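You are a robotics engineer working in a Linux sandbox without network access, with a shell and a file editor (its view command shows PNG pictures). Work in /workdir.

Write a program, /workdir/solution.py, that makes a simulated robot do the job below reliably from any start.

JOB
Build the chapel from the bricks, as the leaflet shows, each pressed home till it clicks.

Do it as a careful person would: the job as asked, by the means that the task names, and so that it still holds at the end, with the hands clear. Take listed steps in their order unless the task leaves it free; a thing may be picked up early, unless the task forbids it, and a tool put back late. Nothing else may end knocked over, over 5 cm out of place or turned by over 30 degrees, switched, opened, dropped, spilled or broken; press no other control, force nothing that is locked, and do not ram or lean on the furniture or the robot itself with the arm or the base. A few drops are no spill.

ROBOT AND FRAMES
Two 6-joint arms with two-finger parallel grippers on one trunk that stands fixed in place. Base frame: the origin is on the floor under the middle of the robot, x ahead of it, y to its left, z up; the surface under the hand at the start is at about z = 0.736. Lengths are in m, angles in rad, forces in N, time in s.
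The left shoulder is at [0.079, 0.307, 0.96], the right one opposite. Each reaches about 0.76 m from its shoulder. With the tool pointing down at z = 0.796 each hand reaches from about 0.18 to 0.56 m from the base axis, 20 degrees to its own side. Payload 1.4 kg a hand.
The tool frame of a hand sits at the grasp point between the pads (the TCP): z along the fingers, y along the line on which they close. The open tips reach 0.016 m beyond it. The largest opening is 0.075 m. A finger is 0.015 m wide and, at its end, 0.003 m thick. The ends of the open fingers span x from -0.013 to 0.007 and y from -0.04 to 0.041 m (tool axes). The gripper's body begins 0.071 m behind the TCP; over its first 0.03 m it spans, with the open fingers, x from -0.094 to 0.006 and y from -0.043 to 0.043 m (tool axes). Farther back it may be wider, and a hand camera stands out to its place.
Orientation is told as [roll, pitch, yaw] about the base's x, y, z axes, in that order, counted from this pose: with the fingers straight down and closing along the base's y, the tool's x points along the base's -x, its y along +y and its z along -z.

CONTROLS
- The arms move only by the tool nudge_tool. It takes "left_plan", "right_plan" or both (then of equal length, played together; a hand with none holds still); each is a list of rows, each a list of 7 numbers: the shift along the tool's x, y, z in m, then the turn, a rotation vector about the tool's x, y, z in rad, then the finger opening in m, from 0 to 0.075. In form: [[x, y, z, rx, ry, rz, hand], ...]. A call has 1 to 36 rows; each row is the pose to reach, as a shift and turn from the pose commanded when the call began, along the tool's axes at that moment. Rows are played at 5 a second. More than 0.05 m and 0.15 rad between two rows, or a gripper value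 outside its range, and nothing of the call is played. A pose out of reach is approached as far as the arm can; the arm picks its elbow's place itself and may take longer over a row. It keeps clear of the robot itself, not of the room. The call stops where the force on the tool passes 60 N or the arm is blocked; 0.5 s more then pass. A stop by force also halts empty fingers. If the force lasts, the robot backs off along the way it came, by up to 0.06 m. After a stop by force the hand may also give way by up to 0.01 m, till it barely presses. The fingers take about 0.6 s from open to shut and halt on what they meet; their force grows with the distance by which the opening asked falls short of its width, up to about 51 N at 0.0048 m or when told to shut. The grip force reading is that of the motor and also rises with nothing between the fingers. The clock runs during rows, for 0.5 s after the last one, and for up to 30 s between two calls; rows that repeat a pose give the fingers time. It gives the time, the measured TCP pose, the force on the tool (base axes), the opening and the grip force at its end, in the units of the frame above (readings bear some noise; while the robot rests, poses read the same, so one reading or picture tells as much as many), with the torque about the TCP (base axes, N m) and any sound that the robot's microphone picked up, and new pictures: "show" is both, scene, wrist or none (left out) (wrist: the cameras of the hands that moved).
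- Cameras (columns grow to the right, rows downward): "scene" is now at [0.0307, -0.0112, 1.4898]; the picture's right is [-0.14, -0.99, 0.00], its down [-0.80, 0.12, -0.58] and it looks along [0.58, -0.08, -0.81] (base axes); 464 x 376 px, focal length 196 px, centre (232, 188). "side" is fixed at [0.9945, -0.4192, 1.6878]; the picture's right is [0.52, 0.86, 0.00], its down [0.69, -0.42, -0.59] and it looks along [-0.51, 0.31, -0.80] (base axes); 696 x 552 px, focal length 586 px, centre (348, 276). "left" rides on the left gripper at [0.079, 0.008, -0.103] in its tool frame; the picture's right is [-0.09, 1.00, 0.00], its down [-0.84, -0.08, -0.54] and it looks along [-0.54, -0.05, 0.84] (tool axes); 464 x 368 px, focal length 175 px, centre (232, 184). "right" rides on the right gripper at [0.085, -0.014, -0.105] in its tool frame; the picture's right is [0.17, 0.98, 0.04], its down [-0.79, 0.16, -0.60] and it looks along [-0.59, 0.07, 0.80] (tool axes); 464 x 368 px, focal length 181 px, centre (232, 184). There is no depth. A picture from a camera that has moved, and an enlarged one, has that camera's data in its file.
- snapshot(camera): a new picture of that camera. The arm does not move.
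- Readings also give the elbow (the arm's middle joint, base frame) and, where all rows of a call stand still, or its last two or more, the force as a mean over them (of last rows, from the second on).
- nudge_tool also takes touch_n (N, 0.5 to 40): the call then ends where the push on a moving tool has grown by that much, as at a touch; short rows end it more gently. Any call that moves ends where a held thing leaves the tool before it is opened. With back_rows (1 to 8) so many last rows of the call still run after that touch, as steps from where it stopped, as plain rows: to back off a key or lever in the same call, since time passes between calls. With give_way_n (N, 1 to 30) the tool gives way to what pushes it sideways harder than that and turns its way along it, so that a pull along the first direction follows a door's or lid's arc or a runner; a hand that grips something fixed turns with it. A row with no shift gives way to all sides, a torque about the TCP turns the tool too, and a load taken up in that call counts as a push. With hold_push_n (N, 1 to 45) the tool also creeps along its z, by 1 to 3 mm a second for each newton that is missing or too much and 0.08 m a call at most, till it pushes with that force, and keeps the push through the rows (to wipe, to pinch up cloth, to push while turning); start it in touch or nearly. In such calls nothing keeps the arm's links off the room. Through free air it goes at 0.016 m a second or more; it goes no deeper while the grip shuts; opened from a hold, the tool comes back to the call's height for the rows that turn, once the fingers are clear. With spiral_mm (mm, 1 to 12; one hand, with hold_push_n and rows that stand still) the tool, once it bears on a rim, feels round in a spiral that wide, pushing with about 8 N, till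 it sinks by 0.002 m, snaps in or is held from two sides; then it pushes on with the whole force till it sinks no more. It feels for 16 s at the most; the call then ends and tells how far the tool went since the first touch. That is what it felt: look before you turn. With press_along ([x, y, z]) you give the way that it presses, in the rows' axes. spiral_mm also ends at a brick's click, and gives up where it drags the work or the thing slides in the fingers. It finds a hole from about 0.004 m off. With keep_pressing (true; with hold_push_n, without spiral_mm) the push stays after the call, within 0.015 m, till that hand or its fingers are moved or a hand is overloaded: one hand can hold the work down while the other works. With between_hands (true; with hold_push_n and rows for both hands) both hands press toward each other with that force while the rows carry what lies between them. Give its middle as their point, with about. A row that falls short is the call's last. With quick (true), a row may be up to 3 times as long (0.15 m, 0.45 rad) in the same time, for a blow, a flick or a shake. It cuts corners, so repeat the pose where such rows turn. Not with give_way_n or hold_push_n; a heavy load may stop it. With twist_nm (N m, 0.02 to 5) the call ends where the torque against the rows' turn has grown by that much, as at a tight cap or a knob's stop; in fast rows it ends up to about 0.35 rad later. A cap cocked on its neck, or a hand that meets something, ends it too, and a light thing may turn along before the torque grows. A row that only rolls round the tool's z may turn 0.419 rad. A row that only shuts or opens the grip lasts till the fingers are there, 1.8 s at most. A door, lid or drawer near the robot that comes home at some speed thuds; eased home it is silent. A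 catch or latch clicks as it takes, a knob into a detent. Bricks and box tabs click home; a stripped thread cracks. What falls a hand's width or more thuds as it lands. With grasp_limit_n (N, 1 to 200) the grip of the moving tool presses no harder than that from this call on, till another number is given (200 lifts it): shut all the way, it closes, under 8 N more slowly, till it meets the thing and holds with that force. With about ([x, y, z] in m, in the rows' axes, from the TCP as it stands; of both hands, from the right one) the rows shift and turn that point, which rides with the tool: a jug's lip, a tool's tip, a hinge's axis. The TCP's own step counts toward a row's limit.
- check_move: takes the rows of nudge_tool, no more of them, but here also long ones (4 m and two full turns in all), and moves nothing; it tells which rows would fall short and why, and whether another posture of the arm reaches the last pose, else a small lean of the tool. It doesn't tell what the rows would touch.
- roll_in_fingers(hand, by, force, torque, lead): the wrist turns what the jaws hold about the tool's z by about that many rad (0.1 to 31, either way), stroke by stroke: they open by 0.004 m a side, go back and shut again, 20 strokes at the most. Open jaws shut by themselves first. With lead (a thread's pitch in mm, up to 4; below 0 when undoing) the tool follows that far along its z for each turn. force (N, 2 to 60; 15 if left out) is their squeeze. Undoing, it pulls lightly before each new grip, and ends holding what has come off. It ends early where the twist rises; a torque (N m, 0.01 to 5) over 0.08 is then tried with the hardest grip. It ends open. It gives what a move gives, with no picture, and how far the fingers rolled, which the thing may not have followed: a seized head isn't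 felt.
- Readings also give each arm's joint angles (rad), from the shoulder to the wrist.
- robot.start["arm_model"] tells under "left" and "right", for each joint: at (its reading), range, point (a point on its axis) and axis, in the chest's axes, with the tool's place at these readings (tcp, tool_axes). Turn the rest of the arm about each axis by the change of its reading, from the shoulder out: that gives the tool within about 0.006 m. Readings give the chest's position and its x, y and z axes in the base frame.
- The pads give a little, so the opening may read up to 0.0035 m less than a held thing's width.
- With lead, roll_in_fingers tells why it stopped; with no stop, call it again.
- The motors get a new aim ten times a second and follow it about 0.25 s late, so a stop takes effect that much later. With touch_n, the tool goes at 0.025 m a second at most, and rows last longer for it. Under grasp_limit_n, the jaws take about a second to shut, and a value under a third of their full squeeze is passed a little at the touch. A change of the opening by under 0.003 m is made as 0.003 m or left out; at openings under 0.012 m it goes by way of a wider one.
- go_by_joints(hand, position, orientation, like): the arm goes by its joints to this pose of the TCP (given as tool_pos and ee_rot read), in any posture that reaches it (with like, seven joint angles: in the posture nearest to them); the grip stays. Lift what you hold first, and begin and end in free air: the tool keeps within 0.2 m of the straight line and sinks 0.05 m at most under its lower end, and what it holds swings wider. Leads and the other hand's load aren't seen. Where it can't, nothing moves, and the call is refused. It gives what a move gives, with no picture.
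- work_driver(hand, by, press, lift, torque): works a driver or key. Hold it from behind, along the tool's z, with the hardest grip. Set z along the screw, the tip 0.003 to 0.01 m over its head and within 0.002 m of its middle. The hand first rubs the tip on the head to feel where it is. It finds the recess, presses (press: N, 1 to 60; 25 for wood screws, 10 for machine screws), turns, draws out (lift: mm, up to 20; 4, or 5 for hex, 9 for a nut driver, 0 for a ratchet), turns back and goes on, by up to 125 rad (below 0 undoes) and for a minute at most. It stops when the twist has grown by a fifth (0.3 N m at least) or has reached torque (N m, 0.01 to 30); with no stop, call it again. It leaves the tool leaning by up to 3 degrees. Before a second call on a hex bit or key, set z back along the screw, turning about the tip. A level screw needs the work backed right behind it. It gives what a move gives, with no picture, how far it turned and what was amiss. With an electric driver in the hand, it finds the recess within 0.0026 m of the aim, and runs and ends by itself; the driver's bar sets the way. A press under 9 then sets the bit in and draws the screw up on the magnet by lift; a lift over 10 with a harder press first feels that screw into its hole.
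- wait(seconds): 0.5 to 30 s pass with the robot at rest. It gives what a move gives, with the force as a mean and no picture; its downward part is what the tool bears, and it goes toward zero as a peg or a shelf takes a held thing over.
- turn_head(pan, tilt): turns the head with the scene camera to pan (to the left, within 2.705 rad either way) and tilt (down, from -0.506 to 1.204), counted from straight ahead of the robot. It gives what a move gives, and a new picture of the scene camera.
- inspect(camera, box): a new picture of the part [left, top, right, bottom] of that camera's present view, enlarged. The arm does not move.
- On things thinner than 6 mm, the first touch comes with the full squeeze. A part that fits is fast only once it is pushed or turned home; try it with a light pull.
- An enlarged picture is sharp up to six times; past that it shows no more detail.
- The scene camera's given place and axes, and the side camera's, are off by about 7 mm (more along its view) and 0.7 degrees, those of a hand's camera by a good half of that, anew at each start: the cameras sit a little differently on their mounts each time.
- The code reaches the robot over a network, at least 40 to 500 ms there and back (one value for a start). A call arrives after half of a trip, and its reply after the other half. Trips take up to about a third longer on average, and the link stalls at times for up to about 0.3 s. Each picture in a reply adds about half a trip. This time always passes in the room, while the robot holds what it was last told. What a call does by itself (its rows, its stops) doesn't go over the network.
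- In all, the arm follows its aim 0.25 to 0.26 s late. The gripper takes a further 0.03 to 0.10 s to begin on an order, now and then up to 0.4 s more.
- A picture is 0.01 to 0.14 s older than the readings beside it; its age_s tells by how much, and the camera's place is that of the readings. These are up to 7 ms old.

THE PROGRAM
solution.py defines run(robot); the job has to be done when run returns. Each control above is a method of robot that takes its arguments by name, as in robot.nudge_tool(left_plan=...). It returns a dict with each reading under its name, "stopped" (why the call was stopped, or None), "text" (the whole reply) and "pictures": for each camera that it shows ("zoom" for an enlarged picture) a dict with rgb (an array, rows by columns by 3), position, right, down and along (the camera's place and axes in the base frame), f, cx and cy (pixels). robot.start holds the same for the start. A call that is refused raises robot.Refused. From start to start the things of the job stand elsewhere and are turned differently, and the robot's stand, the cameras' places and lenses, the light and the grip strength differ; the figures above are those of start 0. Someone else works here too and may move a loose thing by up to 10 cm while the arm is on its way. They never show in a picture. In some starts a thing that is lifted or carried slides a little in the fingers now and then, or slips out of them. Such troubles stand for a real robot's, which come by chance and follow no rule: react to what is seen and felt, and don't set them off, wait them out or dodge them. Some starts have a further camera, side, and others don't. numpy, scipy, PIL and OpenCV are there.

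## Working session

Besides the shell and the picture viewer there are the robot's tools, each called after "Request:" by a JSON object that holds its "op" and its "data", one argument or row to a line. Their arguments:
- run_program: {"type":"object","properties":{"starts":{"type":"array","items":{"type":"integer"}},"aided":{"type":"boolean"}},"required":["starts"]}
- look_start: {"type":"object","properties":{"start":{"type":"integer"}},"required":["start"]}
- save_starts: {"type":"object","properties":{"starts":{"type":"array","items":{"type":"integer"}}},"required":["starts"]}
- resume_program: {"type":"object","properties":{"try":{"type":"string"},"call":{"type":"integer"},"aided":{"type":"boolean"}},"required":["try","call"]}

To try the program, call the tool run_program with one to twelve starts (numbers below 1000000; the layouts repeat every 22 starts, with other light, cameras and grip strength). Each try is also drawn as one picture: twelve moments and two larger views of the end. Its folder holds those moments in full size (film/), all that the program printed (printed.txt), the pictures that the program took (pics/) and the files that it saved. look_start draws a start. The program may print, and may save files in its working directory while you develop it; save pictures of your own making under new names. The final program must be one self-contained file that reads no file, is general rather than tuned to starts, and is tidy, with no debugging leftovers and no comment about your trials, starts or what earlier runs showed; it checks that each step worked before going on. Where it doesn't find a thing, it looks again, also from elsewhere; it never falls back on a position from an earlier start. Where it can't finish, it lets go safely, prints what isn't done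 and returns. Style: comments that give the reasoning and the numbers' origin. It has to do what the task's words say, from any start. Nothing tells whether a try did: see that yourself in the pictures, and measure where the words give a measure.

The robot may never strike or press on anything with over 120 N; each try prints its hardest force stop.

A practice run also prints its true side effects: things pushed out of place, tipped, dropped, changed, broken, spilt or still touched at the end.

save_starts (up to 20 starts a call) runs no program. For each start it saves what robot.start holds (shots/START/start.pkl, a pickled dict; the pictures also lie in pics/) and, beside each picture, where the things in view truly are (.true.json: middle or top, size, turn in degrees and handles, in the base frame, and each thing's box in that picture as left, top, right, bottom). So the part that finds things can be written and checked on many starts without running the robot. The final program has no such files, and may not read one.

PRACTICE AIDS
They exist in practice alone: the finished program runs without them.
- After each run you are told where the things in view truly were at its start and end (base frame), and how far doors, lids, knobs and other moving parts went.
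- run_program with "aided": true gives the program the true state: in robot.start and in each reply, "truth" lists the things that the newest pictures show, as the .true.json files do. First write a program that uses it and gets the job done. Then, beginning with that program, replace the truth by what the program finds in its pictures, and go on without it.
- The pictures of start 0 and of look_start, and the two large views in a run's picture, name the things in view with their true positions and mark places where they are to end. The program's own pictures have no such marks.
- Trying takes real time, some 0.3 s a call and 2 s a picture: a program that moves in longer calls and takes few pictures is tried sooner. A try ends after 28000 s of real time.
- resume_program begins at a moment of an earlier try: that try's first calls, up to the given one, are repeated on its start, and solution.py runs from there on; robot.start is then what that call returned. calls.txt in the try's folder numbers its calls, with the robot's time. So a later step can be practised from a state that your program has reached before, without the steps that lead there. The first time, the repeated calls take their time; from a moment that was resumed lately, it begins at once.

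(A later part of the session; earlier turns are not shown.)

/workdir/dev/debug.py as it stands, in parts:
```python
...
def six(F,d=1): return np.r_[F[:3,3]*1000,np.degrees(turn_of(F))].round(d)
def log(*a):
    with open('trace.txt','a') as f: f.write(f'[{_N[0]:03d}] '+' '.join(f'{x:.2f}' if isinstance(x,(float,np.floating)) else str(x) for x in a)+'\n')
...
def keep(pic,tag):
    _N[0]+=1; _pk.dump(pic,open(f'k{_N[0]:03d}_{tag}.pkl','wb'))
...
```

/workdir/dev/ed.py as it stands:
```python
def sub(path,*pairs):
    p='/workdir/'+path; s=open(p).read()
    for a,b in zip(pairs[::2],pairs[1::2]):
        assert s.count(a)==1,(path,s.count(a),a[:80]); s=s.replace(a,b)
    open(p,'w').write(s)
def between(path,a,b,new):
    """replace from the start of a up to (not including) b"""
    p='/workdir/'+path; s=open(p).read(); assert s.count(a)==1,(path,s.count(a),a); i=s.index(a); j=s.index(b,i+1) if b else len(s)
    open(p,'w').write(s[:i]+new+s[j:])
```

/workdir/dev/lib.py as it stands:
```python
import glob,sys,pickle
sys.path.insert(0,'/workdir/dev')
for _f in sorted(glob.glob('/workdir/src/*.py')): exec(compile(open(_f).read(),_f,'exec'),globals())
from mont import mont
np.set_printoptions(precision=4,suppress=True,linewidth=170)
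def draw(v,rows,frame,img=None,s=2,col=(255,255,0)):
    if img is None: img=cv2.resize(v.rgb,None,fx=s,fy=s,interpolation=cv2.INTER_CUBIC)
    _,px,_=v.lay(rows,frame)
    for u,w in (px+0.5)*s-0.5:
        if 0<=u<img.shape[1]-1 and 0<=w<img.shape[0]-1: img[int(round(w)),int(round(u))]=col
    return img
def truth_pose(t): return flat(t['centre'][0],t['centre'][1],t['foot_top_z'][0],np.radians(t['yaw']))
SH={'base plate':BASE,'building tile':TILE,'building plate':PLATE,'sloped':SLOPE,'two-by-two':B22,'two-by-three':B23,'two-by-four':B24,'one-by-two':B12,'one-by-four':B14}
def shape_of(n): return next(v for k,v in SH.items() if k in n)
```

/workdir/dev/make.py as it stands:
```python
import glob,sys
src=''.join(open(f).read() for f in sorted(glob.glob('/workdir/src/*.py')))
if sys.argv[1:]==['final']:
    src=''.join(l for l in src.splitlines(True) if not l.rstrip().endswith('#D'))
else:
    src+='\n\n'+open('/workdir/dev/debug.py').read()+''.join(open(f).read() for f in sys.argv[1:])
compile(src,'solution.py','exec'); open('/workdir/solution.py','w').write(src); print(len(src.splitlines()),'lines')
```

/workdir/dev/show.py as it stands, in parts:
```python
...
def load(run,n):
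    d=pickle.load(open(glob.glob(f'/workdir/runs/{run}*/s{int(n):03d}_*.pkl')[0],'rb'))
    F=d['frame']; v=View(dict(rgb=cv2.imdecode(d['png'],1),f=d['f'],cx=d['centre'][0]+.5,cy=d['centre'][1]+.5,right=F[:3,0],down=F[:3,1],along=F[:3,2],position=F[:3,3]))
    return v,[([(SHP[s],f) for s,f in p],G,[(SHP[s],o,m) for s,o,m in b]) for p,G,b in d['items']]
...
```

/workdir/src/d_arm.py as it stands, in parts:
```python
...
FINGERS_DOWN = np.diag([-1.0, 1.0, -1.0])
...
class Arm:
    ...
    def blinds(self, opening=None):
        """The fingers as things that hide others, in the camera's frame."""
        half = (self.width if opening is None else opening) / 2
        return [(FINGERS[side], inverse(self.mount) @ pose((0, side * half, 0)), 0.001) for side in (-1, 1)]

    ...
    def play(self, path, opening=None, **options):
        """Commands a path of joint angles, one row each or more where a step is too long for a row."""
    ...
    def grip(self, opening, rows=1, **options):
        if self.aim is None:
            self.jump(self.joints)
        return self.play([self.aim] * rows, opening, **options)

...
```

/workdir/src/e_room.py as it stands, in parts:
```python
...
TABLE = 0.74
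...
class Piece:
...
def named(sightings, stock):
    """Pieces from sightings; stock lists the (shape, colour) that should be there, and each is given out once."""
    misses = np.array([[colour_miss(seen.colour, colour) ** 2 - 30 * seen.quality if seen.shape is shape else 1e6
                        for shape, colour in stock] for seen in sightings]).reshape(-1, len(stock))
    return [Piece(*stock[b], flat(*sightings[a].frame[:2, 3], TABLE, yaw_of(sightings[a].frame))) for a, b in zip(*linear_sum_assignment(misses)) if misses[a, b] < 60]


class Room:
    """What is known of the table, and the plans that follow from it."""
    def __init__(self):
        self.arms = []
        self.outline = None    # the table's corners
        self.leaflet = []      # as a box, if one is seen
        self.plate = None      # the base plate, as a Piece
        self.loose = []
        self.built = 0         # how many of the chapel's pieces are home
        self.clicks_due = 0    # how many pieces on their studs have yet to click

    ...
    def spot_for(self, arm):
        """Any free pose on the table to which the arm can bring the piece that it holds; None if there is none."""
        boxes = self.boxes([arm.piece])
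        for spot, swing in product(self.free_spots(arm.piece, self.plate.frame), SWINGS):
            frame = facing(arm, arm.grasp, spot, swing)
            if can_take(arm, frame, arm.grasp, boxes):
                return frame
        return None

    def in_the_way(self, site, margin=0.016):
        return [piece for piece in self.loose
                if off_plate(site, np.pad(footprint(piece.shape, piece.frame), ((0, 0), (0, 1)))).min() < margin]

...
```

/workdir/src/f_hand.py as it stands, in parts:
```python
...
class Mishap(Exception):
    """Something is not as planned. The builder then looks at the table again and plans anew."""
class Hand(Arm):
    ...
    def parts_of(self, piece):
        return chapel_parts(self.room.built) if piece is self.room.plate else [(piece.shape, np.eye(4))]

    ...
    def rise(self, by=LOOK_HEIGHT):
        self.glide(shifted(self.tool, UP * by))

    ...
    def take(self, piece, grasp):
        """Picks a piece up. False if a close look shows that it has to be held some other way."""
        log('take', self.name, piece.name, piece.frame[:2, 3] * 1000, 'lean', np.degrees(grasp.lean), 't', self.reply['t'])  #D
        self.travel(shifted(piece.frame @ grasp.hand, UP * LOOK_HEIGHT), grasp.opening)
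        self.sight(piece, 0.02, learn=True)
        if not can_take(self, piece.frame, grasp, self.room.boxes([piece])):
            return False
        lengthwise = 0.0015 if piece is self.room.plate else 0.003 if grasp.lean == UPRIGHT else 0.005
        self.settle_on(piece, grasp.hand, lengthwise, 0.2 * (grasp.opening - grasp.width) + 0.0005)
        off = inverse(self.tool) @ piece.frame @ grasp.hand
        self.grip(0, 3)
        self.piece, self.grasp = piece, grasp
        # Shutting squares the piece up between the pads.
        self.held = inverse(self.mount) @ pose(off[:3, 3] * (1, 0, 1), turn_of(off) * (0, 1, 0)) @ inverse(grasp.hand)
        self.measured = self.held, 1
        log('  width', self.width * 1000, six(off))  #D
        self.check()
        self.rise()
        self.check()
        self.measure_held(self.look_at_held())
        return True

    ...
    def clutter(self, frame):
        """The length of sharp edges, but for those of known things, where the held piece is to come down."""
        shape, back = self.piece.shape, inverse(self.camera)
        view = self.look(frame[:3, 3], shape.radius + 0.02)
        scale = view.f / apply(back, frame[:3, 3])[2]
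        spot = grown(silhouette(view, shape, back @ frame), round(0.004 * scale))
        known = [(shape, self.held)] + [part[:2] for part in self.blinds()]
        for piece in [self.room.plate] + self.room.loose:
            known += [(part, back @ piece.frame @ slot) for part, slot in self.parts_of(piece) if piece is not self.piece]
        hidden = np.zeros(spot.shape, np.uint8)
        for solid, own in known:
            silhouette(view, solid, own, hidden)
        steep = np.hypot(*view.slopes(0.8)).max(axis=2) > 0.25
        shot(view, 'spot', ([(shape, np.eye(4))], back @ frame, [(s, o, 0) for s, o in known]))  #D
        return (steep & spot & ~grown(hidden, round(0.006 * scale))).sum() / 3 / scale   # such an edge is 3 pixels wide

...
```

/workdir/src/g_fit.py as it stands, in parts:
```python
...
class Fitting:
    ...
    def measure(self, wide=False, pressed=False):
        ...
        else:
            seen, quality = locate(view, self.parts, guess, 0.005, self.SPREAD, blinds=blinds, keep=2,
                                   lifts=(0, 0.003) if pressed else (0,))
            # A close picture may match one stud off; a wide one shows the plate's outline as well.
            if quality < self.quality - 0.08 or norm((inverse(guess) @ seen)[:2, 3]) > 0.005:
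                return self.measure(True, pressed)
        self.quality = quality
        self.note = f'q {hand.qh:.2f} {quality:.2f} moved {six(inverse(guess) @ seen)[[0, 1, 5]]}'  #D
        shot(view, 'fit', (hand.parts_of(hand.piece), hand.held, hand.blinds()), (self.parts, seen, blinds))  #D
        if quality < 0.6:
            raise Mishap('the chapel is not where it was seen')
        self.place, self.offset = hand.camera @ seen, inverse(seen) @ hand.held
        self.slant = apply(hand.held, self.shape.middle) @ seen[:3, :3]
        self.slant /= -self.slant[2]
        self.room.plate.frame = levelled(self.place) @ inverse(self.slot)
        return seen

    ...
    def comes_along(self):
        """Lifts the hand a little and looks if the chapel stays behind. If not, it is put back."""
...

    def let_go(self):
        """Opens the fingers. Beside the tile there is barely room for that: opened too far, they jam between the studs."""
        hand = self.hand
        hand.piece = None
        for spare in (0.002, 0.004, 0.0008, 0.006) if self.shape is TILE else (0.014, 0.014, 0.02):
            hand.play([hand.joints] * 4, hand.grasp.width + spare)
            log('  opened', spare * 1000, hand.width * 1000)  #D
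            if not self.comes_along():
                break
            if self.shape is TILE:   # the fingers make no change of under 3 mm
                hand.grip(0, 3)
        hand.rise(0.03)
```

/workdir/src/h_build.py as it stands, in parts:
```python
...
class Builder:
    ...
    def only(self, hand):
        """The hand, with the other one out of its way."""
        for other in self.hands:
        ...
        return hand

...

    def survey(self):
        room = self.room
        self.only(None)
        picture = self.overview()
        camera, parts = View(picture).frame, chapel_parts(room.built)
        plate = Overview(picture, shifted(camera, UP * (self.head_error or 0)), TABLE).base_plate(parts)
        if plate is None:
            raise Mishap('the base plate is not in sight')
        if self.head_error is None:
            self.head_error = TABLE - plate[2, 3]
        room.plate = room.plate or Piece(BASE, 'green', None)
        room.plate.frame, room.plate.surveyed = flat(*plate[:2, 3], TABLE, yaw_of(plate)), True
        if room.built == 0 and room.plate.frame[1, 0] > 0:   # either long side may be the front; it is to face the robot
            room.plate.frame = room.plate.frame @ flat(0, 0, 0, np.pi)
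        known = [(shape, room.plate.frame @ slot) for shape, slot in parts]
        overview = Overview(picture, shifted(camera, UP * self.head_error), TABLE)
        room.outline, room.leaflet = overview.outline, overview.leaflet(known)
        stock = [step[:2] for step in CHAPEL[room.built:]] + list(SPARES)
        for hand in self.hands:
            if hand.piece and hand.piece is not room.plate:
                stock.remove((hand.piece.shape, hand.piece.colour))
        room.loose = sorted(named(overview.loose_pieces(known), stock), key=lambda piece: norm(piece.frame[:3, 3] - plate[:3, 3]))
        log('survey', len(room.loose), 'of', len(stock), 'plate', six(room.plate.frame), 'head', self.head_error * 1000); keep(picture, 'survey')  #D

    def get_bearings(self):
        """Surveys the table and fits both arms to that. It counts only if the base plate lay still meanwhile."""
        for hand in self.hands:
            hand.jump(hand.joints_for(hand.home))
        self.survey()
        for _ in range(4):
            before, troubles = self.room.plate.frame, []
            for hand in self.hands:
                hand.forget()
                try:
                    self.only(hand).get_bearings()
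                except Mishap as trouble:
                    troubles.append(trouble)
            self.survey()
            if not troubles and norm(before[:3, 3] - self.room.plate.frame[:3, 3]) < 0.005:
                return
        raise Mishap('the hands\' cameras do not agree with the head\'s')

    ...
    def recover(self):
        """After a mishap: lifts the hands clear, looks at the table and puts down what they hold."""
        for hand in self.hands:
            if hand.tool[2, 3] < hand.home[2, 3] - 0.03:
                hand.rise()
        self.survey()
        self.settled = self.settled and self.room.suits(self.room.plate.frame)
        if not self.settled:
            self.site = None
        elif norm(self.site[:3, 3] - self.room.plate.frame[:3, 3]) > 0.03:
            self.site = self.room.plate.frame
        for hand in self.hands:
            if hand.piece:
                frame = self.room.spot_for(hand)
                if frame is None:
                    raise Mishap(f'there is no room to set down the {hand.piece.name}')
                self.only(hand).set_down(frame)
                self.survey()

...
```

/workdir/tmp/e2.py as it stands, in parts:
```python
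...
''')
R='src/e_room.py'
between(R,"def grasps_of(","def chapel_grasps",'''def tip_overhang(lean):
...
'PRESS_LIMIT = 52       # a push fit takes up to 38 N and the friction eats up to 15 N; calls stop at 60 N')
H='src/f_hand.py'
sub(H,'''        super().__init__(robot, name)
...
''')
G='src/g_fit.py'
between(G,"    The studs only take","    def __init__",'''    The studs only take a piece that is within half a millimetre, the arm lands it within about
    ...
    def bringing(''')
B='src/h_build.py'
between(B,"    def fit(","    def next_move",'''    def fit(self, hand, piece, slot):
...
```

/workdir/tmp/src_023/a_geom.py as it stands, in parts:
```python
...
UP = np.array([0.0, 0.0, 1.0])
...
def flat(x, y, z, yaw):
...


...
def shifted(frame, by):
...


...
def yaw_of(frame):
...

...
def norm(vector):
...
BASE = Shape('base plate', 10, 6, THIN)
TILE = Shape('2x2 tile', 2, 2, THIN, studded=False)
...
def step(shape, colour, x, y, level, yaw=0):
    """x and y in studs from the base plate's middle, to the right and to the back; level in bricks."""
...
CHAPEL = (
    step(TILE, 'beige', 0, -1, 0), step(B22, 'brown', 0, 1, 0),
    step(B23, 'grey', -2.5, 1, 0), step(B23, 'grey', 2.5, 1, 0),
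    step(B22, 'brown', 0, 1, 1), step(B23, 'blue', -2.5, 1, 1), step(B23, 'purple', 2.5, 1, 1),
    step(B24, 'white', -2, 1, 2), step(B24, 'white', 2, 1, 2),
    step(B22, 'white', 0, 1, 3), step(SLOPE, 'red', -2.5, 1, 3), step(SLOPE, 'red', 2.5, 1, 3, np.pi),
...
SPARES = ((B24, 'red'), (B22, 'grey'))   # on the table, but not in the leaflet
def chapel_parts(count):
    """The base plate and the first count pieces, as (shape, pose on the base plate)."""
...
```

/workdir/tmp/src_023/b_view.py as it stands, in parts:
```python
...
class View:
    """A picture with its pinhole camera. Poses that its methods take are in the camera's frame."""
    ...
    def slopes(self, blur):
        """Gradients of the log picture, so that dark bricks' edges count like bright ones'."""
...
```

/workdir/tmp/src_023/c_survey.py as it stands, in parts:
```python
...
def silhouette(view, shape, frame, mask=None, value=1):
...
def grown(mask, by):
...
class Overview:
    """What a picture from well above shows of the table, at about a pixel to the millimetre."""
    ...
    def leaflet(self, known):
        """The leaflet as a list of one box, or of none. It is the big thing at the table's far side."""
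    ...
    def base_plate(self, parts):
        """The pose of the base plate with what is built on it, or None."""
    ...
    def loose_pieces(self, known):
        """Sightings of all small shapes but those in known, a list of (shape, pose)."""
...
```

```bash
cd /workdir && for s in 5 16 17 29 36; do echo == $s; grep -n "take .* tile" runs/025_start$s/trace.txt | tail -1; awk '/hover/{f=1} f' runs/025_start$s/trace.txt | grep -v "^ \|^Att\|CRASH" | sed 's/  */ /g; s/\[ /[/g' | cut -c1-170 | tail -22; done
```

```text
== 5
96:[056] take right beige 2x2 tile [452.84  31.02] lean 14.82 t 188.80
[065] peck 4 1234 [-0.83 1.59 3.13 1. 0.52 -0.11] [-2.5 1.54 4.62] q 0.95 0.92 moved [0.3 0.7 0.1] 
[066] peck 5 1234 [-0.11 0.93 3.08 0.94 0.47 -0.09] [-1.8 0.88 4.58] q 0.96 0.91 moved [0.4 0.1 0. ] 
[067] peck 6 1234 [2.49 -0.11 2.76 0.81 0.36 0.08] [0.79 -0.16 4.25] q 0.97 0.92 moved [-0.2 0. -0. ] 
[068] peck 7 1234 [0.79 0.53 3.08 1.01 0.58 -0.02] [-0.89 0.48 4.57] q 0.97 0.92 moved [-0.2 -0.5 -0.1] 
[069] peck 8 1234 [0.37 -1.28 3.08 1.02 0.58 -0.23] [-1.32 -1.32 4.58] q 0.96 0.92 moved [0.5 0.8 0.1] 
[070] peck 9 1234 [2.7 1.3 3.05 1. 0.62 0.26] [1. 1.25 4.56] q 0.96 0.92 moved [-0. -0.4 -0.1] 
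[071] peck 10 1234 [0.37 -1.34 3.07 0.96 0.6 -0.25] [-1.32 -1.38 4.58] q 0.96 0.92 moved [-0.2 -0.1 0. ] 
[072] peck 11 1234 [1.82 1.08 3.03 0.93 0.57 0.15] [0.12 1.03 4.54] q 0.97 0.92 moved [-1.1 -0.9 -0.2] 
[073] peck 12 1234 [-0.33 -1.09 3.08 1.07 0.7 -0.3 ] [-2.03 -1.14 4.59] q 0.95 0.92 moved [1.5 1.1 0.2] 
[074] peck 13 1234 [2.71 0.43 2.74 0.98 0.65 0.19] [1.01 0.38 4.26] q 0.97 0.92 moved [-0.2 0.2 -0. ] 
[075] peck 14 1234 [2.37 1.24 2.98 0.75 0.45 0.26] [0.65 1.19 4.5 ] q 0.97 0.92 moved [-0.5 -0.4 -0.1] 
[076] peck 15 1234 [0.31 -0.76 3.01 0.9 0.6 -0.16] [-1.4 -0.8 4.53] q 0.97 0.92 moved [0.7 0.5 0.1] 
[077] peck 16 1234 [1.47 0.1 -1.03 1. 0.76 0.16] [-0.23 0.05 0.49] q 0.97 0.92 moved [0.1 -0.1 -0.1] 
[078] press 15 [1.49 0.08 -1.06 0.98 0.75 0.15] [-0.21 0.03 0.46] 0.28 q 0.97 0.92 moved [-0. 0. 0.] [0.9, -0.3, 18.8] 1
[079] press 24 [1.52 0.12 -1.08 0.94 0.74 0.14] [-0.18 0.07 0.44] 0.28 q 0.97 0.92 moved [-0. 0. 0.] [-0.3, -0.7, 27.0] 1
[080] press 34 [1.42 0.13 -1.26 0.93 0.76 0.16] [-0.27 0.07 0.26] 0.02 q 0.97 0.92 moved [0.1 0. -0. ] [-0.4, -1.3, 34.9] 1
[080] heard 'click'
[081] press 44 [1.38 0.09 -1.41 0.92 0.79 0.15] [-0.31 0.04 0.11] -0.16 q 0.97 0.92 moved [0. -0. 0.] [-2.3, -0.5, 44.0] 0
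[082] relaxed [1.38 0.17 -1.4 1.03 0.83 0.25] [-0.31 0.11 0.12] q 0.97 0.92 moved [0. -0. -0.1]
[082] opened 2.00 32.40

[082] END real 404.93 cpu 32.41
== 16
103:[061] take right beige 2x2 tile [ 408.96 -425.29] lean 14.82 t 260.70
[066] hover [2.1 0.6 34.7 -0.3 -0.2 0.2] q 0.98 0.90 moved [1.5 -0.2 0.1] tilt [0.31 0.09]
[067] peck 0 123456 [-3.3 5.37 3.01 0.77 0.29 0.01] [-5.07 5.32 4.6 ] q 0.99 0.92 moved [0.1 1.1 0. ] 
[068] peck 1 234 [-0.84 2.82 2.99 0.86 0.32 0.04] [-2.62 2.75 4.59] q 0.98 0.92 moved [0.3 -0.7 -0. ] 
[069] peck 2 234 [1.22 0.18 1.54 0.75 0.21 0.23] [-0.57 0.12 3.14] q 0.96 0.92 moved [0.3 0.2 -0.2] 
[069] heard 'click'
[070] press 15 [1.35 0.2 -1.27 0.81 0.3 0.22] [-0.43 0.14 0.33] -0.06 q 0.99 0.92 moved [-0. -0. 0.] [0.1, 0.2, 16.8] 0
[071] relaxed [1.29 0.22 -1.25 0.83 0.31 0.21] [-0.49 0.16 0.35] q 0.99 0.92 moved [0. 0. 0.]
[071] opened 2.00 33.70

[071] END real 394.39 cpu 29.74
== 17
103:[057] take right beige 2x2 tile [ 619.56 -349.66] lean 14.82 t 281.10
[063] hover [0.2 2.9 30.9 0.7 -0.3 0.3] q 0.96 0.89 moved [2.5 -3.5 0.1] tilt [0.64 0.17]
[064] peck 0 123456 [5.24 3.97 3.23 0.42 -0.56 0.16] [5.1 5.46 4.6 ] q 0.97 0.91 moved [1.3 0. -0.1] 
[065] peck 1 1234 [4.69 4.3 3.15 0.65 -0.76 0.11] [4.54 5.83 4.56] q 0.97 0.92 moved [-0.8 -0.5 -0.1] 
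[066] peck 2 1234 [2.59 -0.35 3.1 0.41 -0.6 0.37] [2.44 1.23 4.56] q 0.96 0.91 moved [-1.2 0.4 -0.2] 
[067] peck 3 1234 [-0.37 0.98 3.13 0.38 -0.56 -0.09] [-0.51 2.56 4.58] q 0.95 0.91 moved [0.5 -0.5 0. ] 
[068] peck 4 1234 [1.6 0.71 3.06 0.42 -0.61 0.22] [1.45 2.31 4.54] q 0.96 0.91 moved [-1. -0.9 -0.1] 
[068] heard 'click'
[069] peck 5 1234 [0.29 -1.17 -1.1 0.4 -0.6 0.28] [0.14 0.43 0.37] q 0.99 0.92 moved [-0. -0.3 -0. ] 
[070] press 15 [0.28 -1.21 -1.11 0.36 -0.6 0.29] [0.12 0.4 0.36] 0.01 q 0.99 0.91 moved [-0. 0. -0.] [1.5, 0.5, 19.5] 0
[071] relaxed [0.27 -1.24 -1.15 0.36 -0.63 0.31] [0.12 0.37 0.32] q 0.99 0.92 moved [-0. 0. -0.]
[071] opened 2.00 33.60

[071] END real 421.64 cpu 34.48
== 29
121:[068] take left beige 2x2 tile [482.8   98.96] lean 14.82 t 348.40
[072] hover [2.3 4.1 27.1 0.8 0.1 -0. ] q 0.98 0.88 moved [-5.4 -4.8 -0.1] tilt [-0.38 0.17]
[073] peck 0 123456 [-1.74 0.53 3.67 0.7 0.57 -0.42] [-1.66 1.56 4.6 ] q 0.96 0.88 moved [-0.7 2.6 0.2] 
[074] peck 1 1234 [-4.98 2.55 3.65 0.59 0.54 -0.68] [-4.9 3.6 4.59] q 0.97 0.89 moved [-0.1 0.5 0.1] 
[075] peck 2 1234 [-4.51 1.18 3.68 0.7 0.59 -0.74] [-4.44 2.22 4.62] q 0.97 0.90 moved [0.3 -0. 0.1] 
[076] peck 3 1234 [-2.91 0.95 3.57 0.55 0.44 -0.55] [-2.84 2. 4.52] q 0.97 0.89 moved [-0.2 0.1 -0.1] 
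[077] peck 4 1234 [-2.76 -0.61 3.68 0.63 0.51 -0.65] [-2.69 0.42 4.61] q 0.97 0.90 moved [-0. -0.1 0. ] 
[078] peck 5 1234 [-0.51 0.72 3.12 0.76 0.62 -0.33] [-0.44 1.75 4.06] q 0.98 0.89 moved [0.1 -0.1 -0. ] 
[079] peck 6 1234 [-0.09 -0.8 0.15 0.61 0.49 -0.46] [-0.02 0.24 1.08] q 0.98 0.89 moved [-0.6 -0.4 -0. ] 
[080] press 15 [-0.07 -0.8 -0.75 0.62 0.42 -0.41] [-0. 0.24 0.19] -0.03 q 0.98 0.89 moved [0. -0. -0.] [-0.5, -1.0, 21.8] 1
[080] heard 'click'
[081] press 24 [-0.05 -1.13 -0.81 0.62 0.4 -0.41] [0.02 -0.09 0.13] 0.21 q 0.97 0.89 moved [0. 0. -0.] [-0.1, -1.3, 27.6] 0
[082] relaxed [-0.17 -1.12 -0.78 0.65 0.56 -0.55] [-0.1 -0.09 0.16] q 0.97 0.89 moved [0.1 -0. 0.1]
[082] slide back 12.18
[083] opened 2.00 32.00

[083] END real 417.72 cpu 35.20
== 36
69:[038] take right beige 2x2 tile [ 275.16 -240.53] lean 14.82 t 235.80
[042] hover [-0.1 2. 32.8 0.5 0.4 0. ] q 0.97 0.91 moved [1.8 -2.2 0. ] tilt [0.54 0.31]
[043] peck 0 123456 [4.97 0.83 3.92 -0.24 -0.42 0.3 ] [4.92 1.6 4.6 ] q 0.99 0.93 moved [0.5 0.9 -0.2] 
[044] peck 1 1234 [1.48 0.7 3.87 -0.32 -0.32 -0.08] [1.44 1.5 4.57] q 0.98 0.93 moved [0. -0.2 0. ] 
[044] heard 'click'
[045] peck 2 234 [-0.01 -0.7 -0.45 -0.41 -0.3 -0.17] [-0.05 0.11 0.25] q 0.99 0.93 moved [-0.1 0.6 -0. ] 
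[046] press 15 [0.01 -0.74 -0.51 -0.42 -0.24 -0.19] [-0.03 0.07 0.2 ] 0.14 q 0.99 0.93 moved [-0. 0. 0.] [1.0, 1.9, 20.4] 0
[047] relaxed [0.02 -0.73 -0.51 -0.42 -0.28 -0.16] [-0.03 0.08 0.2 ] q 0.99 0.93 moved [-0. 0. -0.]
[047] opened 2.00 33.50

[047] END real 283.01 cpu 28.16
```

```bash
cd /workdir && grep -h "clutter" runs/025_start*/trace.txt | awk '{print $3}' | sort -n | tail -8 | tr '\n' ' '; grep -n -B12 -A3 "MISHAP something" runs/025_start11/trace.txt | sed 's/  */ /g' | cut -c1-150; grep -n -B8 -A6 "MISHAP" runs/025_start17/trace.txt | sed 's/  */ /g' | cut -c1-150
```

```text
0.00 0.00 0.00 0.00 0.15 2.26 28.09 57.41 16-[010] sight white 2x4 brick 0.88 [ 1.1 -0.6 2.4 -0.1 -0.5 0.4]
17-[011] site [330. -20. 740. 0. 0. -60.]
18-[011] take right green base plate [620.86 -26.05] lean 45.00 t 50.50
19-[011] sight green base plate 0.82 [ 0.8 2.5 1. 0.5 -0.3 -0.3]
20-[012] sight green base plate 0.75 [-2.4 -2.3 1. -0. 0. -0. ]
21-[013] miss 1.36 -3.18 5.04
22-[013] sight green base plate 0.75 [ 0.4 0.2 -0.4 -0. -0. 0. ]
23-[014] miss 1.48 0.29 10.27
24-[014] width 30.90 [ 1.1 -1.2 -0.6 -0.2 0.1 0.2]
25-[014] held 0.81 [-1. -0.4 2.5 -0. -0.2 -0.1]
26-[015] set down green base plate [330. -20.]
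27-[016] clutter 57.41
28:[016] MISHAP something lies where the green base plate was to be set down
29-[016] MISHAP the base plate is not in sight
30-[016] MISHAP the base plate is not in sight
31-[016] MISHAP the base plate is not in sight
84-[047] miss 1.54 2.21 7.52
85-[047] width 30.70 [ 0. -2.1 1.9 0.1 -0.5 -0.1]
86-[047] held 0.88 [-2.7 -0.3 0.5 -0. 1.5 0. ]
87-[048] set down light blue 2x2 brick [540. 160.]
88-[049] clutter 0.15
89-[049] sight light blue 2x2 brick 0.96 [-0.3 0.9 1. -0.4 -0.2 0.1]
90-[050] take left yellow 1x2 brick [658.36 44.38] lean 45.00 t 308.50
91-[050] sight yellow 1x2 brick 0.31 [-4.3 26.9 -7.8 -1.3 -0.4 6.9]
92:[051] MISHAP the yellow 1x2 brick is not where it was seen
93-[051] survey 20 of 20 plate [348.5 -0.9 740. 0. 0. -89.5] head 30.92
94-[052] take left yellow 1x2 brick [631.49 69.15] lean 33.00 t 320.60
95-[052] sight yellow 1x2 brick 0.96 [ 1.9 -1.9 -0.6 -0.5 -0.9 1.2]
96-[053] sight yellow 1x2 brick 0.91 [-0.9 0.3 -0.5 -0. -0. -0. ]
97-[054] miss 1.37 2.87 5.98
98-[054] width 30.70 [-1.3 -3.1 0.6 0.2 -0.5 -0.1]
```

```bash
cd /workdir && grep -H "clutter 28" runs/025_start*/trace.txt; python3 dev/show.py 1.0 025_start11:15,16,16b
```

```text
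runs/025_start17/trace.txt:[012]   clutter 28.09
```

View /workdir/tmp/a.png

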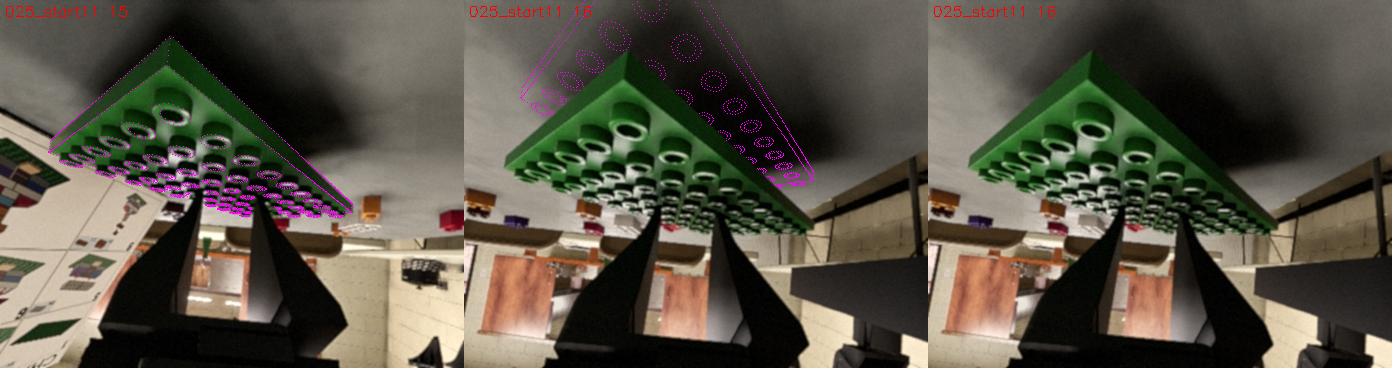

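```bash
cd /workdir && cat > tmp/c1.py <<'E'
import sys; sys.path.insert(0,'/workdir/dev')
from show import *
out=[]
for run,n in (('025_start11',16),('025_start17',12)):
    view,items=load(run,n); (parts,G,known),=items
    scale=view.f/G[2,3]
    spot=grown(silhouette(view,parts[0][0],G),round(.004*scale))
    hidden=np.zeros(spot.shape,np.uint8)
    for s,o,m in known: silhouette(view,s,o,hidden)
    steep=np.hypot(*view.slopes(0.8)).max(axis=2)>0.25
    m=steep&spot&~grown(hidden,round(.006*scale))
    im=view.rgb.copy(); im[hidden>0]//=2; im[hidden>0,2]+=80; im[m]=(255,0,0); out.append(im); print(scale,m.sum())
cv2.imwrite('tmp/a.png',np.hstack(out)[...,::-1])
E
python3 tmp/c1.py
```

```text
1625.8422662432838 280
1625.9591328311424 137
```

View /workdir/tmp/a.png

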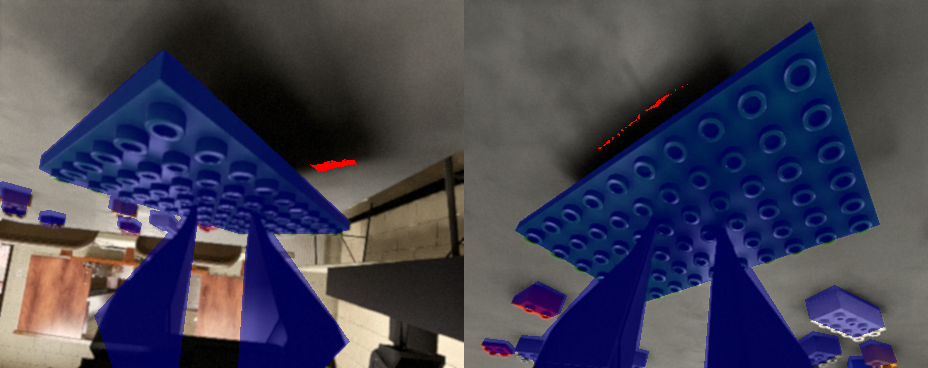

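```bash
cd /workdir && tail -n 6 runs/025_start5/calls.txt | cut -c1-200; tail -n 6 runs/025_start29/calls.txt | cut -c1-200; for s in 5 16 17 29 36; do awk '/take .* tile/{n=NR} {l[NR]=$0} END{for(i=n;i<n+14;i++) if(l[i]~/width|held/) print l[i]}' runs/025_start$s/trace.txt; done; ls dev
```

```text
250 373.9 s inspect
251 375.4 s nudge_tool
252 375.5 s inspect
253 377.0 s nudge_tool
254 378.4 s nudge_tool
255 378.5 s inspect
272 392.4 s inspect
273 394.1 s nudge_tool
274 394.1 s inspect
275 395.6 s nudge_tool
276 397.0 s nudge_tool
277 397.0 s inspect
[058]   width 30.80 [-2.6  3.3 -0.6 -0.2 -0.3 -0.2]
[058]   held 0.94 [-0.5  0.3  0.2 -0.1 -0.4  0.1]
[064]   width 30.40 [ 0.2 -0.5 -0.7  0.3 -0.3  0.1]
[064]   held 0.93 [-0.9  0.2  0.5  0.1  0.4 -0.1]
[061]   width 30.70 [ 0.5 -2.8  1.6  0.1 -0.   0.3]
[061]   held 0.94 [ 0.1  0.3  0.5  0.1 -0.4 -0.1]
[070]   width 30.60 [-3.2  1.4 -0.6 -0.1 -0.8 -0.4]
[070]   held 0.93 [ 0.3 -0.   0.7  0.   0.1 -0. ]
[040]   width 30.40 [ 1.1  2.9 -0.4 -0.8 -0.1 -0.3]
[040]   held 0.96 [ 0.1 -0.2 -0.5  0.   0.  -0.1]
__pycache__
debug.py
ed.py
exp1.py
exp2.py
exp3.py
exp4.py
expbase.py
kin.py
lib.py
make.py
mont.py
presses.py
rec.py
scat.py
show.py
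sim.py
state.py
sv.py
takes.py
tr.py
```

```bash
cd /workdir && cat > dev/exp5.py <<'E'

def _run(robot):
    room=Room(); name='left' if robot.start['left_width']<.04 else 'right'
    R=Rotation.from_euler('xyz',robot.start[name+'_ee_rot']).as_matrix()@FINGERS_DOWN
    def go(dz,op,n=3,**k):
        d=(R.T@(UP*dz)).tolist()
        r=robot.nudge_tool(**{name+'_plan':[[*d,0,0,0,op]]*n},show='scene',**k)
        t=[x for x in r['truth'] if 'base plate' in x['name']]
        print(dz,op,k,'w',r[name+'_width'],'F',r[name+'_finger_force'],'z',r[name+'_tool_pos'][2],t and t[0]['middle'],r.get('heard'))
    go(0,.0338)
    go(.016,.0338)
    for i in range(3):
        go(0,0); go(0,.0338)
    for i in range(3):
        go(0,0,grasp_limit_n=2); go(0,.0338)
    go(0,.037); go(0,.041)
E
python3 dev/make.py dev/exp5.py
```

```text
2149 lines
```

Request:
{"op": "resume_program", "data": {
  "try": "025_start29",
  "call": 274,
  "aided": true
}}

```text
start 29: the program crashed; ended at 395 s after 1 calls; force stops 0; side effects: chapel is still touched; picture: runs/026_start29/film.png
truly, at the start (base frame, m): green base plate middle [0.498, 0.095, 0.754], turned 74.0 degrees; beige two-by-two building tile middle [0.607, 0.054, 0.752], turned 153.0 degrees; brown two-by-two brick middle [0.304, 0.082, 0.761], turned 84.0 degrees; grey two-by-three brick middle [0.283, -0.264, 0.761], turned -45.0 degrees; grey two-by-three brick middle [0.575, -0.072, 0.761], turned 58.0 degrees; blue two-by-three brick middle [0.574, -0.168, 0.761], turned 22.0 degrees; brown two-by-two brick middle [0.62, 0.343, 0.761], turned -22.0 degrees; purple two-by-three brick middle [0.25, 0.469, 0.761], turned 156.0 degrees; white two-by-four brick middle [0.368, 0.494, 0.761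], turned -111.0 degrees; white two-by-four brick middle [0.707, 0.304, 0.761], turned -154.0 degrees; red two-by-three sloped brick middle [0.501, 0.249, 0.761], turned 59.0 degrees; white two-by-two brick middle [0.563, 0.418, 0.761], turned 45.0 degrees; red two-by-three sloped brick middle [0.582, -0.267, 0.761], turned 98.0 degrees; light blue two-by-two brick middle [0.467, -0.116, 0.761], turned 148.0 degrees; red two-by-two building plate middle [0.44, -0.053, 0.754], turned 55.0 degrees; yellow one-by-two brick middle [0.384, 0.164, 0.761], turned 113.0 degrees
truly, at the end (base frame, m): green base plate middle [0.34, -0.037, 0.754], turned 90.0 degrees; beige two-by-two building tile middle [0.324, -0.037, 0.759], turned 89.0 degrees; brown two-by-two brick middle [0.304, 0.082, 0.761], turned 84.0 degrees; grey two-by-three brick middle [0.283, -0.264, 0.761], turned -45.0 degrees; grey two-by-three brick middle [0.386, -0.256, 0.761], turned 7.0 degrees; blue two-by-three brick middle [0.487, -0.356, 0.761], turned -8.0 degrees; brown two-by-two brick middle [0.525, 0.344, 0.761], turned 5.0 degrees; purple two-by-three brick middle [0.25, 0.469, 0.761], turned 156.0 degrees; white two-by-four brick middle [0.368, 0.494, 0.761], turned -111.0 degrees; white two-by-four brick middle [0.486, 0.542, 0.761], turned -150.0 degrees; red two-by-three sloped brick middle [0.508, 0.243, 0.761], turned 72.0 degrees; white two-by-two brick middle [0.563, 0.418, 0.761], turned 45.0 degrees; red two-by-three sloped brick middle [0.362, -0.371, 0.761], turned 76.0 degrees; light blue two-by-two brick middle [0.467, -0.116, 0.761], turned 148.0 degrees; red two-by-two building plate middle [0.44, -0.053, 0.754], turned 55.0 degrees; yellow one-by-two brick middle [0.384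, 0.164, 0.761], turned 113.0 degrees
Traceback (most recent call last):
  File "solution.py", line 2126, in run
    try: _run(_Tap(robot))
         ~~~~^^^^^^^^^^^^^
  File "solution.py", line 2143, in _run
    go(0,.0338)
    ~~^^^^^^^^^
  File "solution.py", line 2142, in go
    print(dz,op,k,'w',r[name+'_width'],'F',r[name+'_finger_force'],'z',r[name+'_tool_pos'][2],t and t[0]['middle'],r.get('heard'))
                                                                                                    ~~~~^^^^^^^^^^
KeyError: 'middle'
```

```bash
cd /workdir && sed -i "s/t and t\[0\]\['middle'\]/t and [v for k,v in t[0].items() if k.startswith(('mid','pos','cent'))]/" dev/exp5.py && python3 dev/make.py dev/exp5.py; head -c 400 shots/0/pics/*scene.true.json 2>/dev/null || ls shots | head -3
```

```text
2149 lines
{"time_s": 0.0, "things": [{"name": "green base plate", "centre": [0.572, -0.075, 0.741], "size": [0.16, 0.096, 0.011], "yaw": -28.0, "tilt": 0, "foot_top_z": [0.736, 0.746], "box": [212, 175, 242, 206]}, {"name": "beige two-by-two building tile", "centre": [0.429, -0.218, 0.739], "size": [0.032, 0.032, 0.006], "yaw": 3.0, "tilt": 0, "foot_top_z": [0.736, 0.742], "box": [260, 208, 269, 216]}, {"na
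```

Request:
{"op": "resume_program", "data": {
  "try": "025_start29",
  "call": 274,
  "aided": true
}}

```text
start 29: the program ran to its end; ended at 415 s after 16 calls; force stops 0; side effects: none; picture: runs/027_start29/film.png
truly, at the start (base frame, m): green base plate middle [0.498, 0.095, 0.754], turned 74.0 degrees; beige two-by-two building tile middle [0.607, 0.054, 0.752], turned 153.0 degrees; brown two-by-two brick middle [0.304, 0.082, 0.761], turned 84.0 degrees; grey two-by-three brick middle [0.283, -0.264, 0.761], turned -45.0 degrees; grey two-by-three brick middle [0.575, -0.072, 0.761], turned 58.0 degrees; blue two-by-three brick middle [0.574, -0.168, 0.761], turned 22.0 degrees; brown two-by-two brick middle [0.62, 0.343, 0.761], turned -22.0 degrees; purple two-by-three brick middle [0.25, 0.469, 0.761], turned 156.0 degrees; white two-by-four brick middle [0.368, 0.494, 0.761], turned -111.0 degrees; white two-by-four brick middle [0.707, 0.304, 0.761], turned -154.0 degrees; red two-by-three sloped brick middle [0.501, 0.249, 0.761], turned 59.0 degrees; white two-by-two brick middle [0.563, 0.418, 0.761], turned 45.0 degrees; red two-by-three sloped brick middle [0.582, -0.267, 0.761], turned 98.0 degrees; light blue two-by-two brick middle [0.467, -0.116, 0.761], turned 148.0 degrees; red two-by-two building plate middle [0.44, -0.053, 0.754], turned 55.0 degrees; yellow one-by-two brick middle [0.384, 0.164, 0.761], turned 113.0 degrees
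truly, at the end (base frame, m): green base plate middle [0.336, -0.033, 0.754], turned 89.0 degrees; beige two-by-two building tile middle [0.32, -0.033, 0.759], turned 89.0 degrees; brown two-by-two brick middle [0.304, 0.082, 0.761], turned 84.0 degrees; grey two-by-three brick middle [0.283, -0.264, 0.761], turned -45.0 degrees; grey two-by-three brick middle [0.386, -0.256, 0.761], turned 7.0 degrees; blue two-by-three brick middle [0.487, -0.356, 0.761], turned -8.0 degrees; brown two-by-two brick middle [0.525, 0.344, 0.761], turned 5.0 degrees; purple two-by-three brick middle [0.25, 0.469, 0.761], turned 156.0 degrees; white two-by-four brick middle [0.368, 0.494, 0.761], turned -111.0 degrees; white two-by-four brick middle [0.486, 0.542, 0.761], turned -150.0 degrees; red two-by-three sloped brick middle [0.508, 0.243, 0.761], turned 72.0 degrees; white two-by-two brick middle [0.563, 0.418, 0.761], turned 45.0 degrees; red two-by-three sloped brick middle [0.362, -0.371, 0.761], turned 76.0 degrees; light blue two-by-two brick middle [0.467, -0.116, 0.761], turned 148.0 degrees; red two-by-two building plate middle [0.44, -0.053, 0.754], turned 55.0 degrees; yellow one-by-two brick middle [0.384, 0.164, 0.761], turned 113.0 degrees
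0 0.0338 {} w 0.032 F 0.1 z 0.7782 [[0.34, -0.037, 0.754]] None
0.016 0.0338 {} w 0.032 F 0.0 z 0.7812 [[0.336, -0.034, 0.757]] None
0 0 {} w 0.0306 F 52.0 z 0.7813 [[0.336, -0.033, 0.757]] None
0 0.0338 {} w 0.0323 F 0.0 z 0.7813 [[0.336, -0.033, 0.756]] None
0 0 {} w 0.0306 F 53.7 z 0.7813 [[0.336, -0.033, 0.756]] None
0 0.0338 {} w 0.0326 F 0.1 z 0.7813 [[0.336, -0.033, 0.756]] None
0 0 {} w 0.0304 F 53.6 z 0.7813 [[0.336, -0.033, 0.755]] None
0 0.0338 {} w 0.0335 F 0.0 z 0.7829 [[0.335, -0.033, 0.754]] None
0 0 {'grasp_limit_n': 2} w 0.0311 F 6.2 z 0.7828 [[0.335, -0.033, 0.754]] None
0 0.0338 {} w 0.0342 F 0.0 z 0.7829 [[0.335, -0.033, 0.754]] None
0 0 {'grasp_limit_n': 2} w 0.0313 F 6.0 z 0.7828 [[0.336, -0.033, 0.754]] None
0 0.0338 {} w 0.0342 F 0.0 z 0.7829 [[0.335, -0.033, 0.754]] None
0 0 {'grasp_limit_n': 2} w 0.0313 F 5.5 z 0.7828 [[0.336, -0.033, 0.754]] None
0 0.0338 {} w 0.0342 F 0.0 z 0.7829 [[0.336, -0.033, 0.754]] None
0 0.037 {} w 0.0372 F 0.1 z 0.7829 [[0.336, -0.033, 0.754]] None
0 0.041 {} w 0.0411 F 0.0 z 0.7829 [[0.336, -0.033, 0.754]] None
```

```bash
cd /workdir && cat > tmp/e.py <<'E'
import sys; sys.path.insert(0,'/workdir/dev')
from ed import *
between('src/g_fit.py','    def let_go(self):',None,'''    def let_go(self):
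        """Opens the fingers and lifts the hand, making sure that the chapel stays behind."""
        hand, free = self.hand, self.hand.grasp.width + 0.0013
        hand.piece, opening = None, hand.grasp.width + (0.002 if self.shape is TILE else 0.014)
        for attempt in range(3):
            hand.play([hand.joints] * 4, opening)
            # Beside the tile the fingers may jam between the studs. Hanging from them, the base plate
            # slips down a little each time they shut and open.
            if attempt or hand.width < free:
                hand.rise(0.005)
                for _ in range(6):
                    hand.grip(0, 3)
                    hand.grip(opening, 3)
                    log('  opened', hand.width * 1000)  #D
                    if hand.width > free:
                        break
            if not self.comes_along():
                break
        hand.rise(0.03)
''')
sub('src/g_fit.py',"(hand.parts_of(hand.piece), hand.held, hand.blinds())","([(self.shape, np.eye(4))], hand.held, hand.blinds())")
sub('src/f_hand.py',"lengthwise = 0.0015 if piece is self.room.plate else","lengthwise = 0.0015 if piece.shape in (BASE, TILE) else",
"        steep = np.hypot(*view.slopes(0.8)).max(axis=2) > 0.25\n",
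"""        fine, coarse = (np.hypot(*view.slopes(blur)).max(axis=2) for blur in (0.8, 2.5))
        steep = (fine > 0.25) & (fine > 0.7 * coarse)   # a shadow's soft edge reads higher the more it is blurred
""")
E
python3 tmp/e.py; sed -i 's/steep=np.hypot(\*view.slopes(0.8)).max(axis=2)>0.25/fine,coarse=(np.hypot(*view.slopes(b)).max(axis=2) for b in (.8,2.5)); steep=(fine>.25)\&(fine>.7*coarse); print(np.percentile((fine\/coarse)[fine>.25],[10,30,50,70]))/; s/im\[m\]=(255,0,0)/im[steep]=(255,255,0); im[m]=(255,0,0)/' tmp/c1.py; python3 dev/make.py; python3 tmp/c1.py
```

```text
2141 lines
[0.4423 0.632  0.7905 0.9389]
1625.8422662432838 0
[0.479  0.7079 0.8973 1.1097]
1625.9591328311424 3/workdir/tmp/c1.py:10: RuntimeWarning: invalid value encountered in divide
  fine,coarse=(np.hypot(*view.slopes(b)).max(axis=2) for b in (.8,2.5)); steep=(fine>.25)&(fine>.7*coarse); print(np.percentile((fine/coarse)[fine>.25],[10,30,50,70]))
```

View /workdir/tmp/a.png

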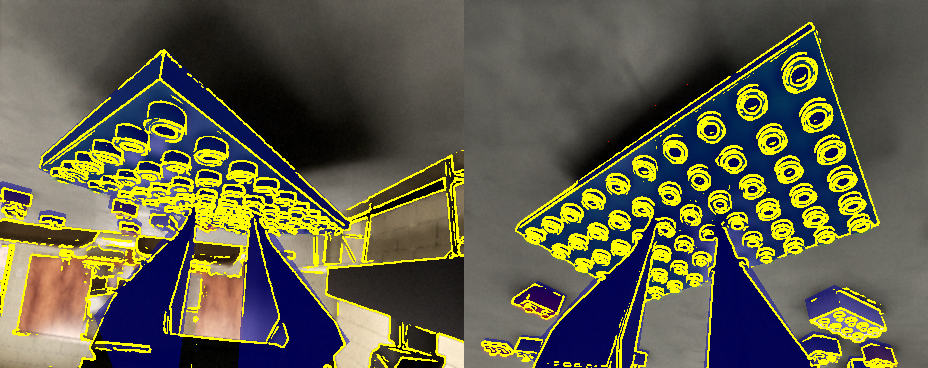

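```bash
cd /workdir && cat > tmp/e.py <<'E'
import sys; sys.path.insert(0,'/workdir/dev')
from ed import *
between('src/h_build.py','    def survey(self):','    def get_bearings','''    def find_plate(self, picture):
        room, camera = self.room, shifted(View(picture).frame, UP * (self.head_error or 0))
        frame = Overview(picture, camera, TABLE).base_plate(chapel_parts(room.built))
        if frame is None:
            raise Mishap('the base plate is not in sight')
        if self.head_error is None:
            self.head_error = TABLE - frame[2, 3]
        # Till the first piece is on it, either long side may be the front; it is to face the robot.
        half_turn = np.pi * (room.built == 0 and frame[1, 0] > 0)
        room.plate.frame, room.plate.surveyed = flat(*frame[:2, 3], TABLE, yaw_of(frame) + half_turn), True

    def survey(self):
        room, held, known = self.room, [hand.piece for hand in self.hands if hand.piece], []
        self.only(None)
        picture = self.overview()
        if room.plate not in held:
            self.find_plate(picture)
            known = [(shape, room.plate.frame @ slot) for shape, slot in chapel_parts(room.built)]
        overview = Overview(picture, shifted(View(picture).frame, UP * self.head_error), TABLE)
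        room.outline, room.leaflet = overview.outline, overview.leaflet(known)
        stock = [step[:2] for step in CHAPEL[room.built:]] + list(SPARES)
        for piece in held:
            if piece is not room.plate:
                stock.remove((piece.shape, piece.colour))
        room.loose = sorted(named(overview.loose_pieces(known), stock), key=lambda piece: norm((piece.frame - room.plate.frame)[:3, 3]))
        log('survey', len(room.loose), 'of', len(stock), 'plate', six(room.plate.frame), 'head', self.head_error * 1000); keep(picture, 'survey')  #D

''')
sub('src/e_room.py',"        self.plate = None      # the base plate, as a Piece\n","        self.plate = Piece(BASE, 'green', None)\n",
"""        boxes = self.boxes([arm.piece])
        for spot""","""        if arm.piece is self.plate and not self.in_the_way(self.plate.frame, 0.004):
            return self.plate.frame
        boxes = self.boxes([arm.piece])
        for spot""")
sub('src/h_build.py',"        self.settled = self.settled and self.room.suits","        self.settled = self.settled and self.room.suits")
E
python3 tmp/e.py; grep -n "self.plate is None\|if self.plate\|room.plate or" src/*.py; python3 dev/make.py
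```

```text
src/e_room.py:199:        if self.plate not in without:
2146 lines
```

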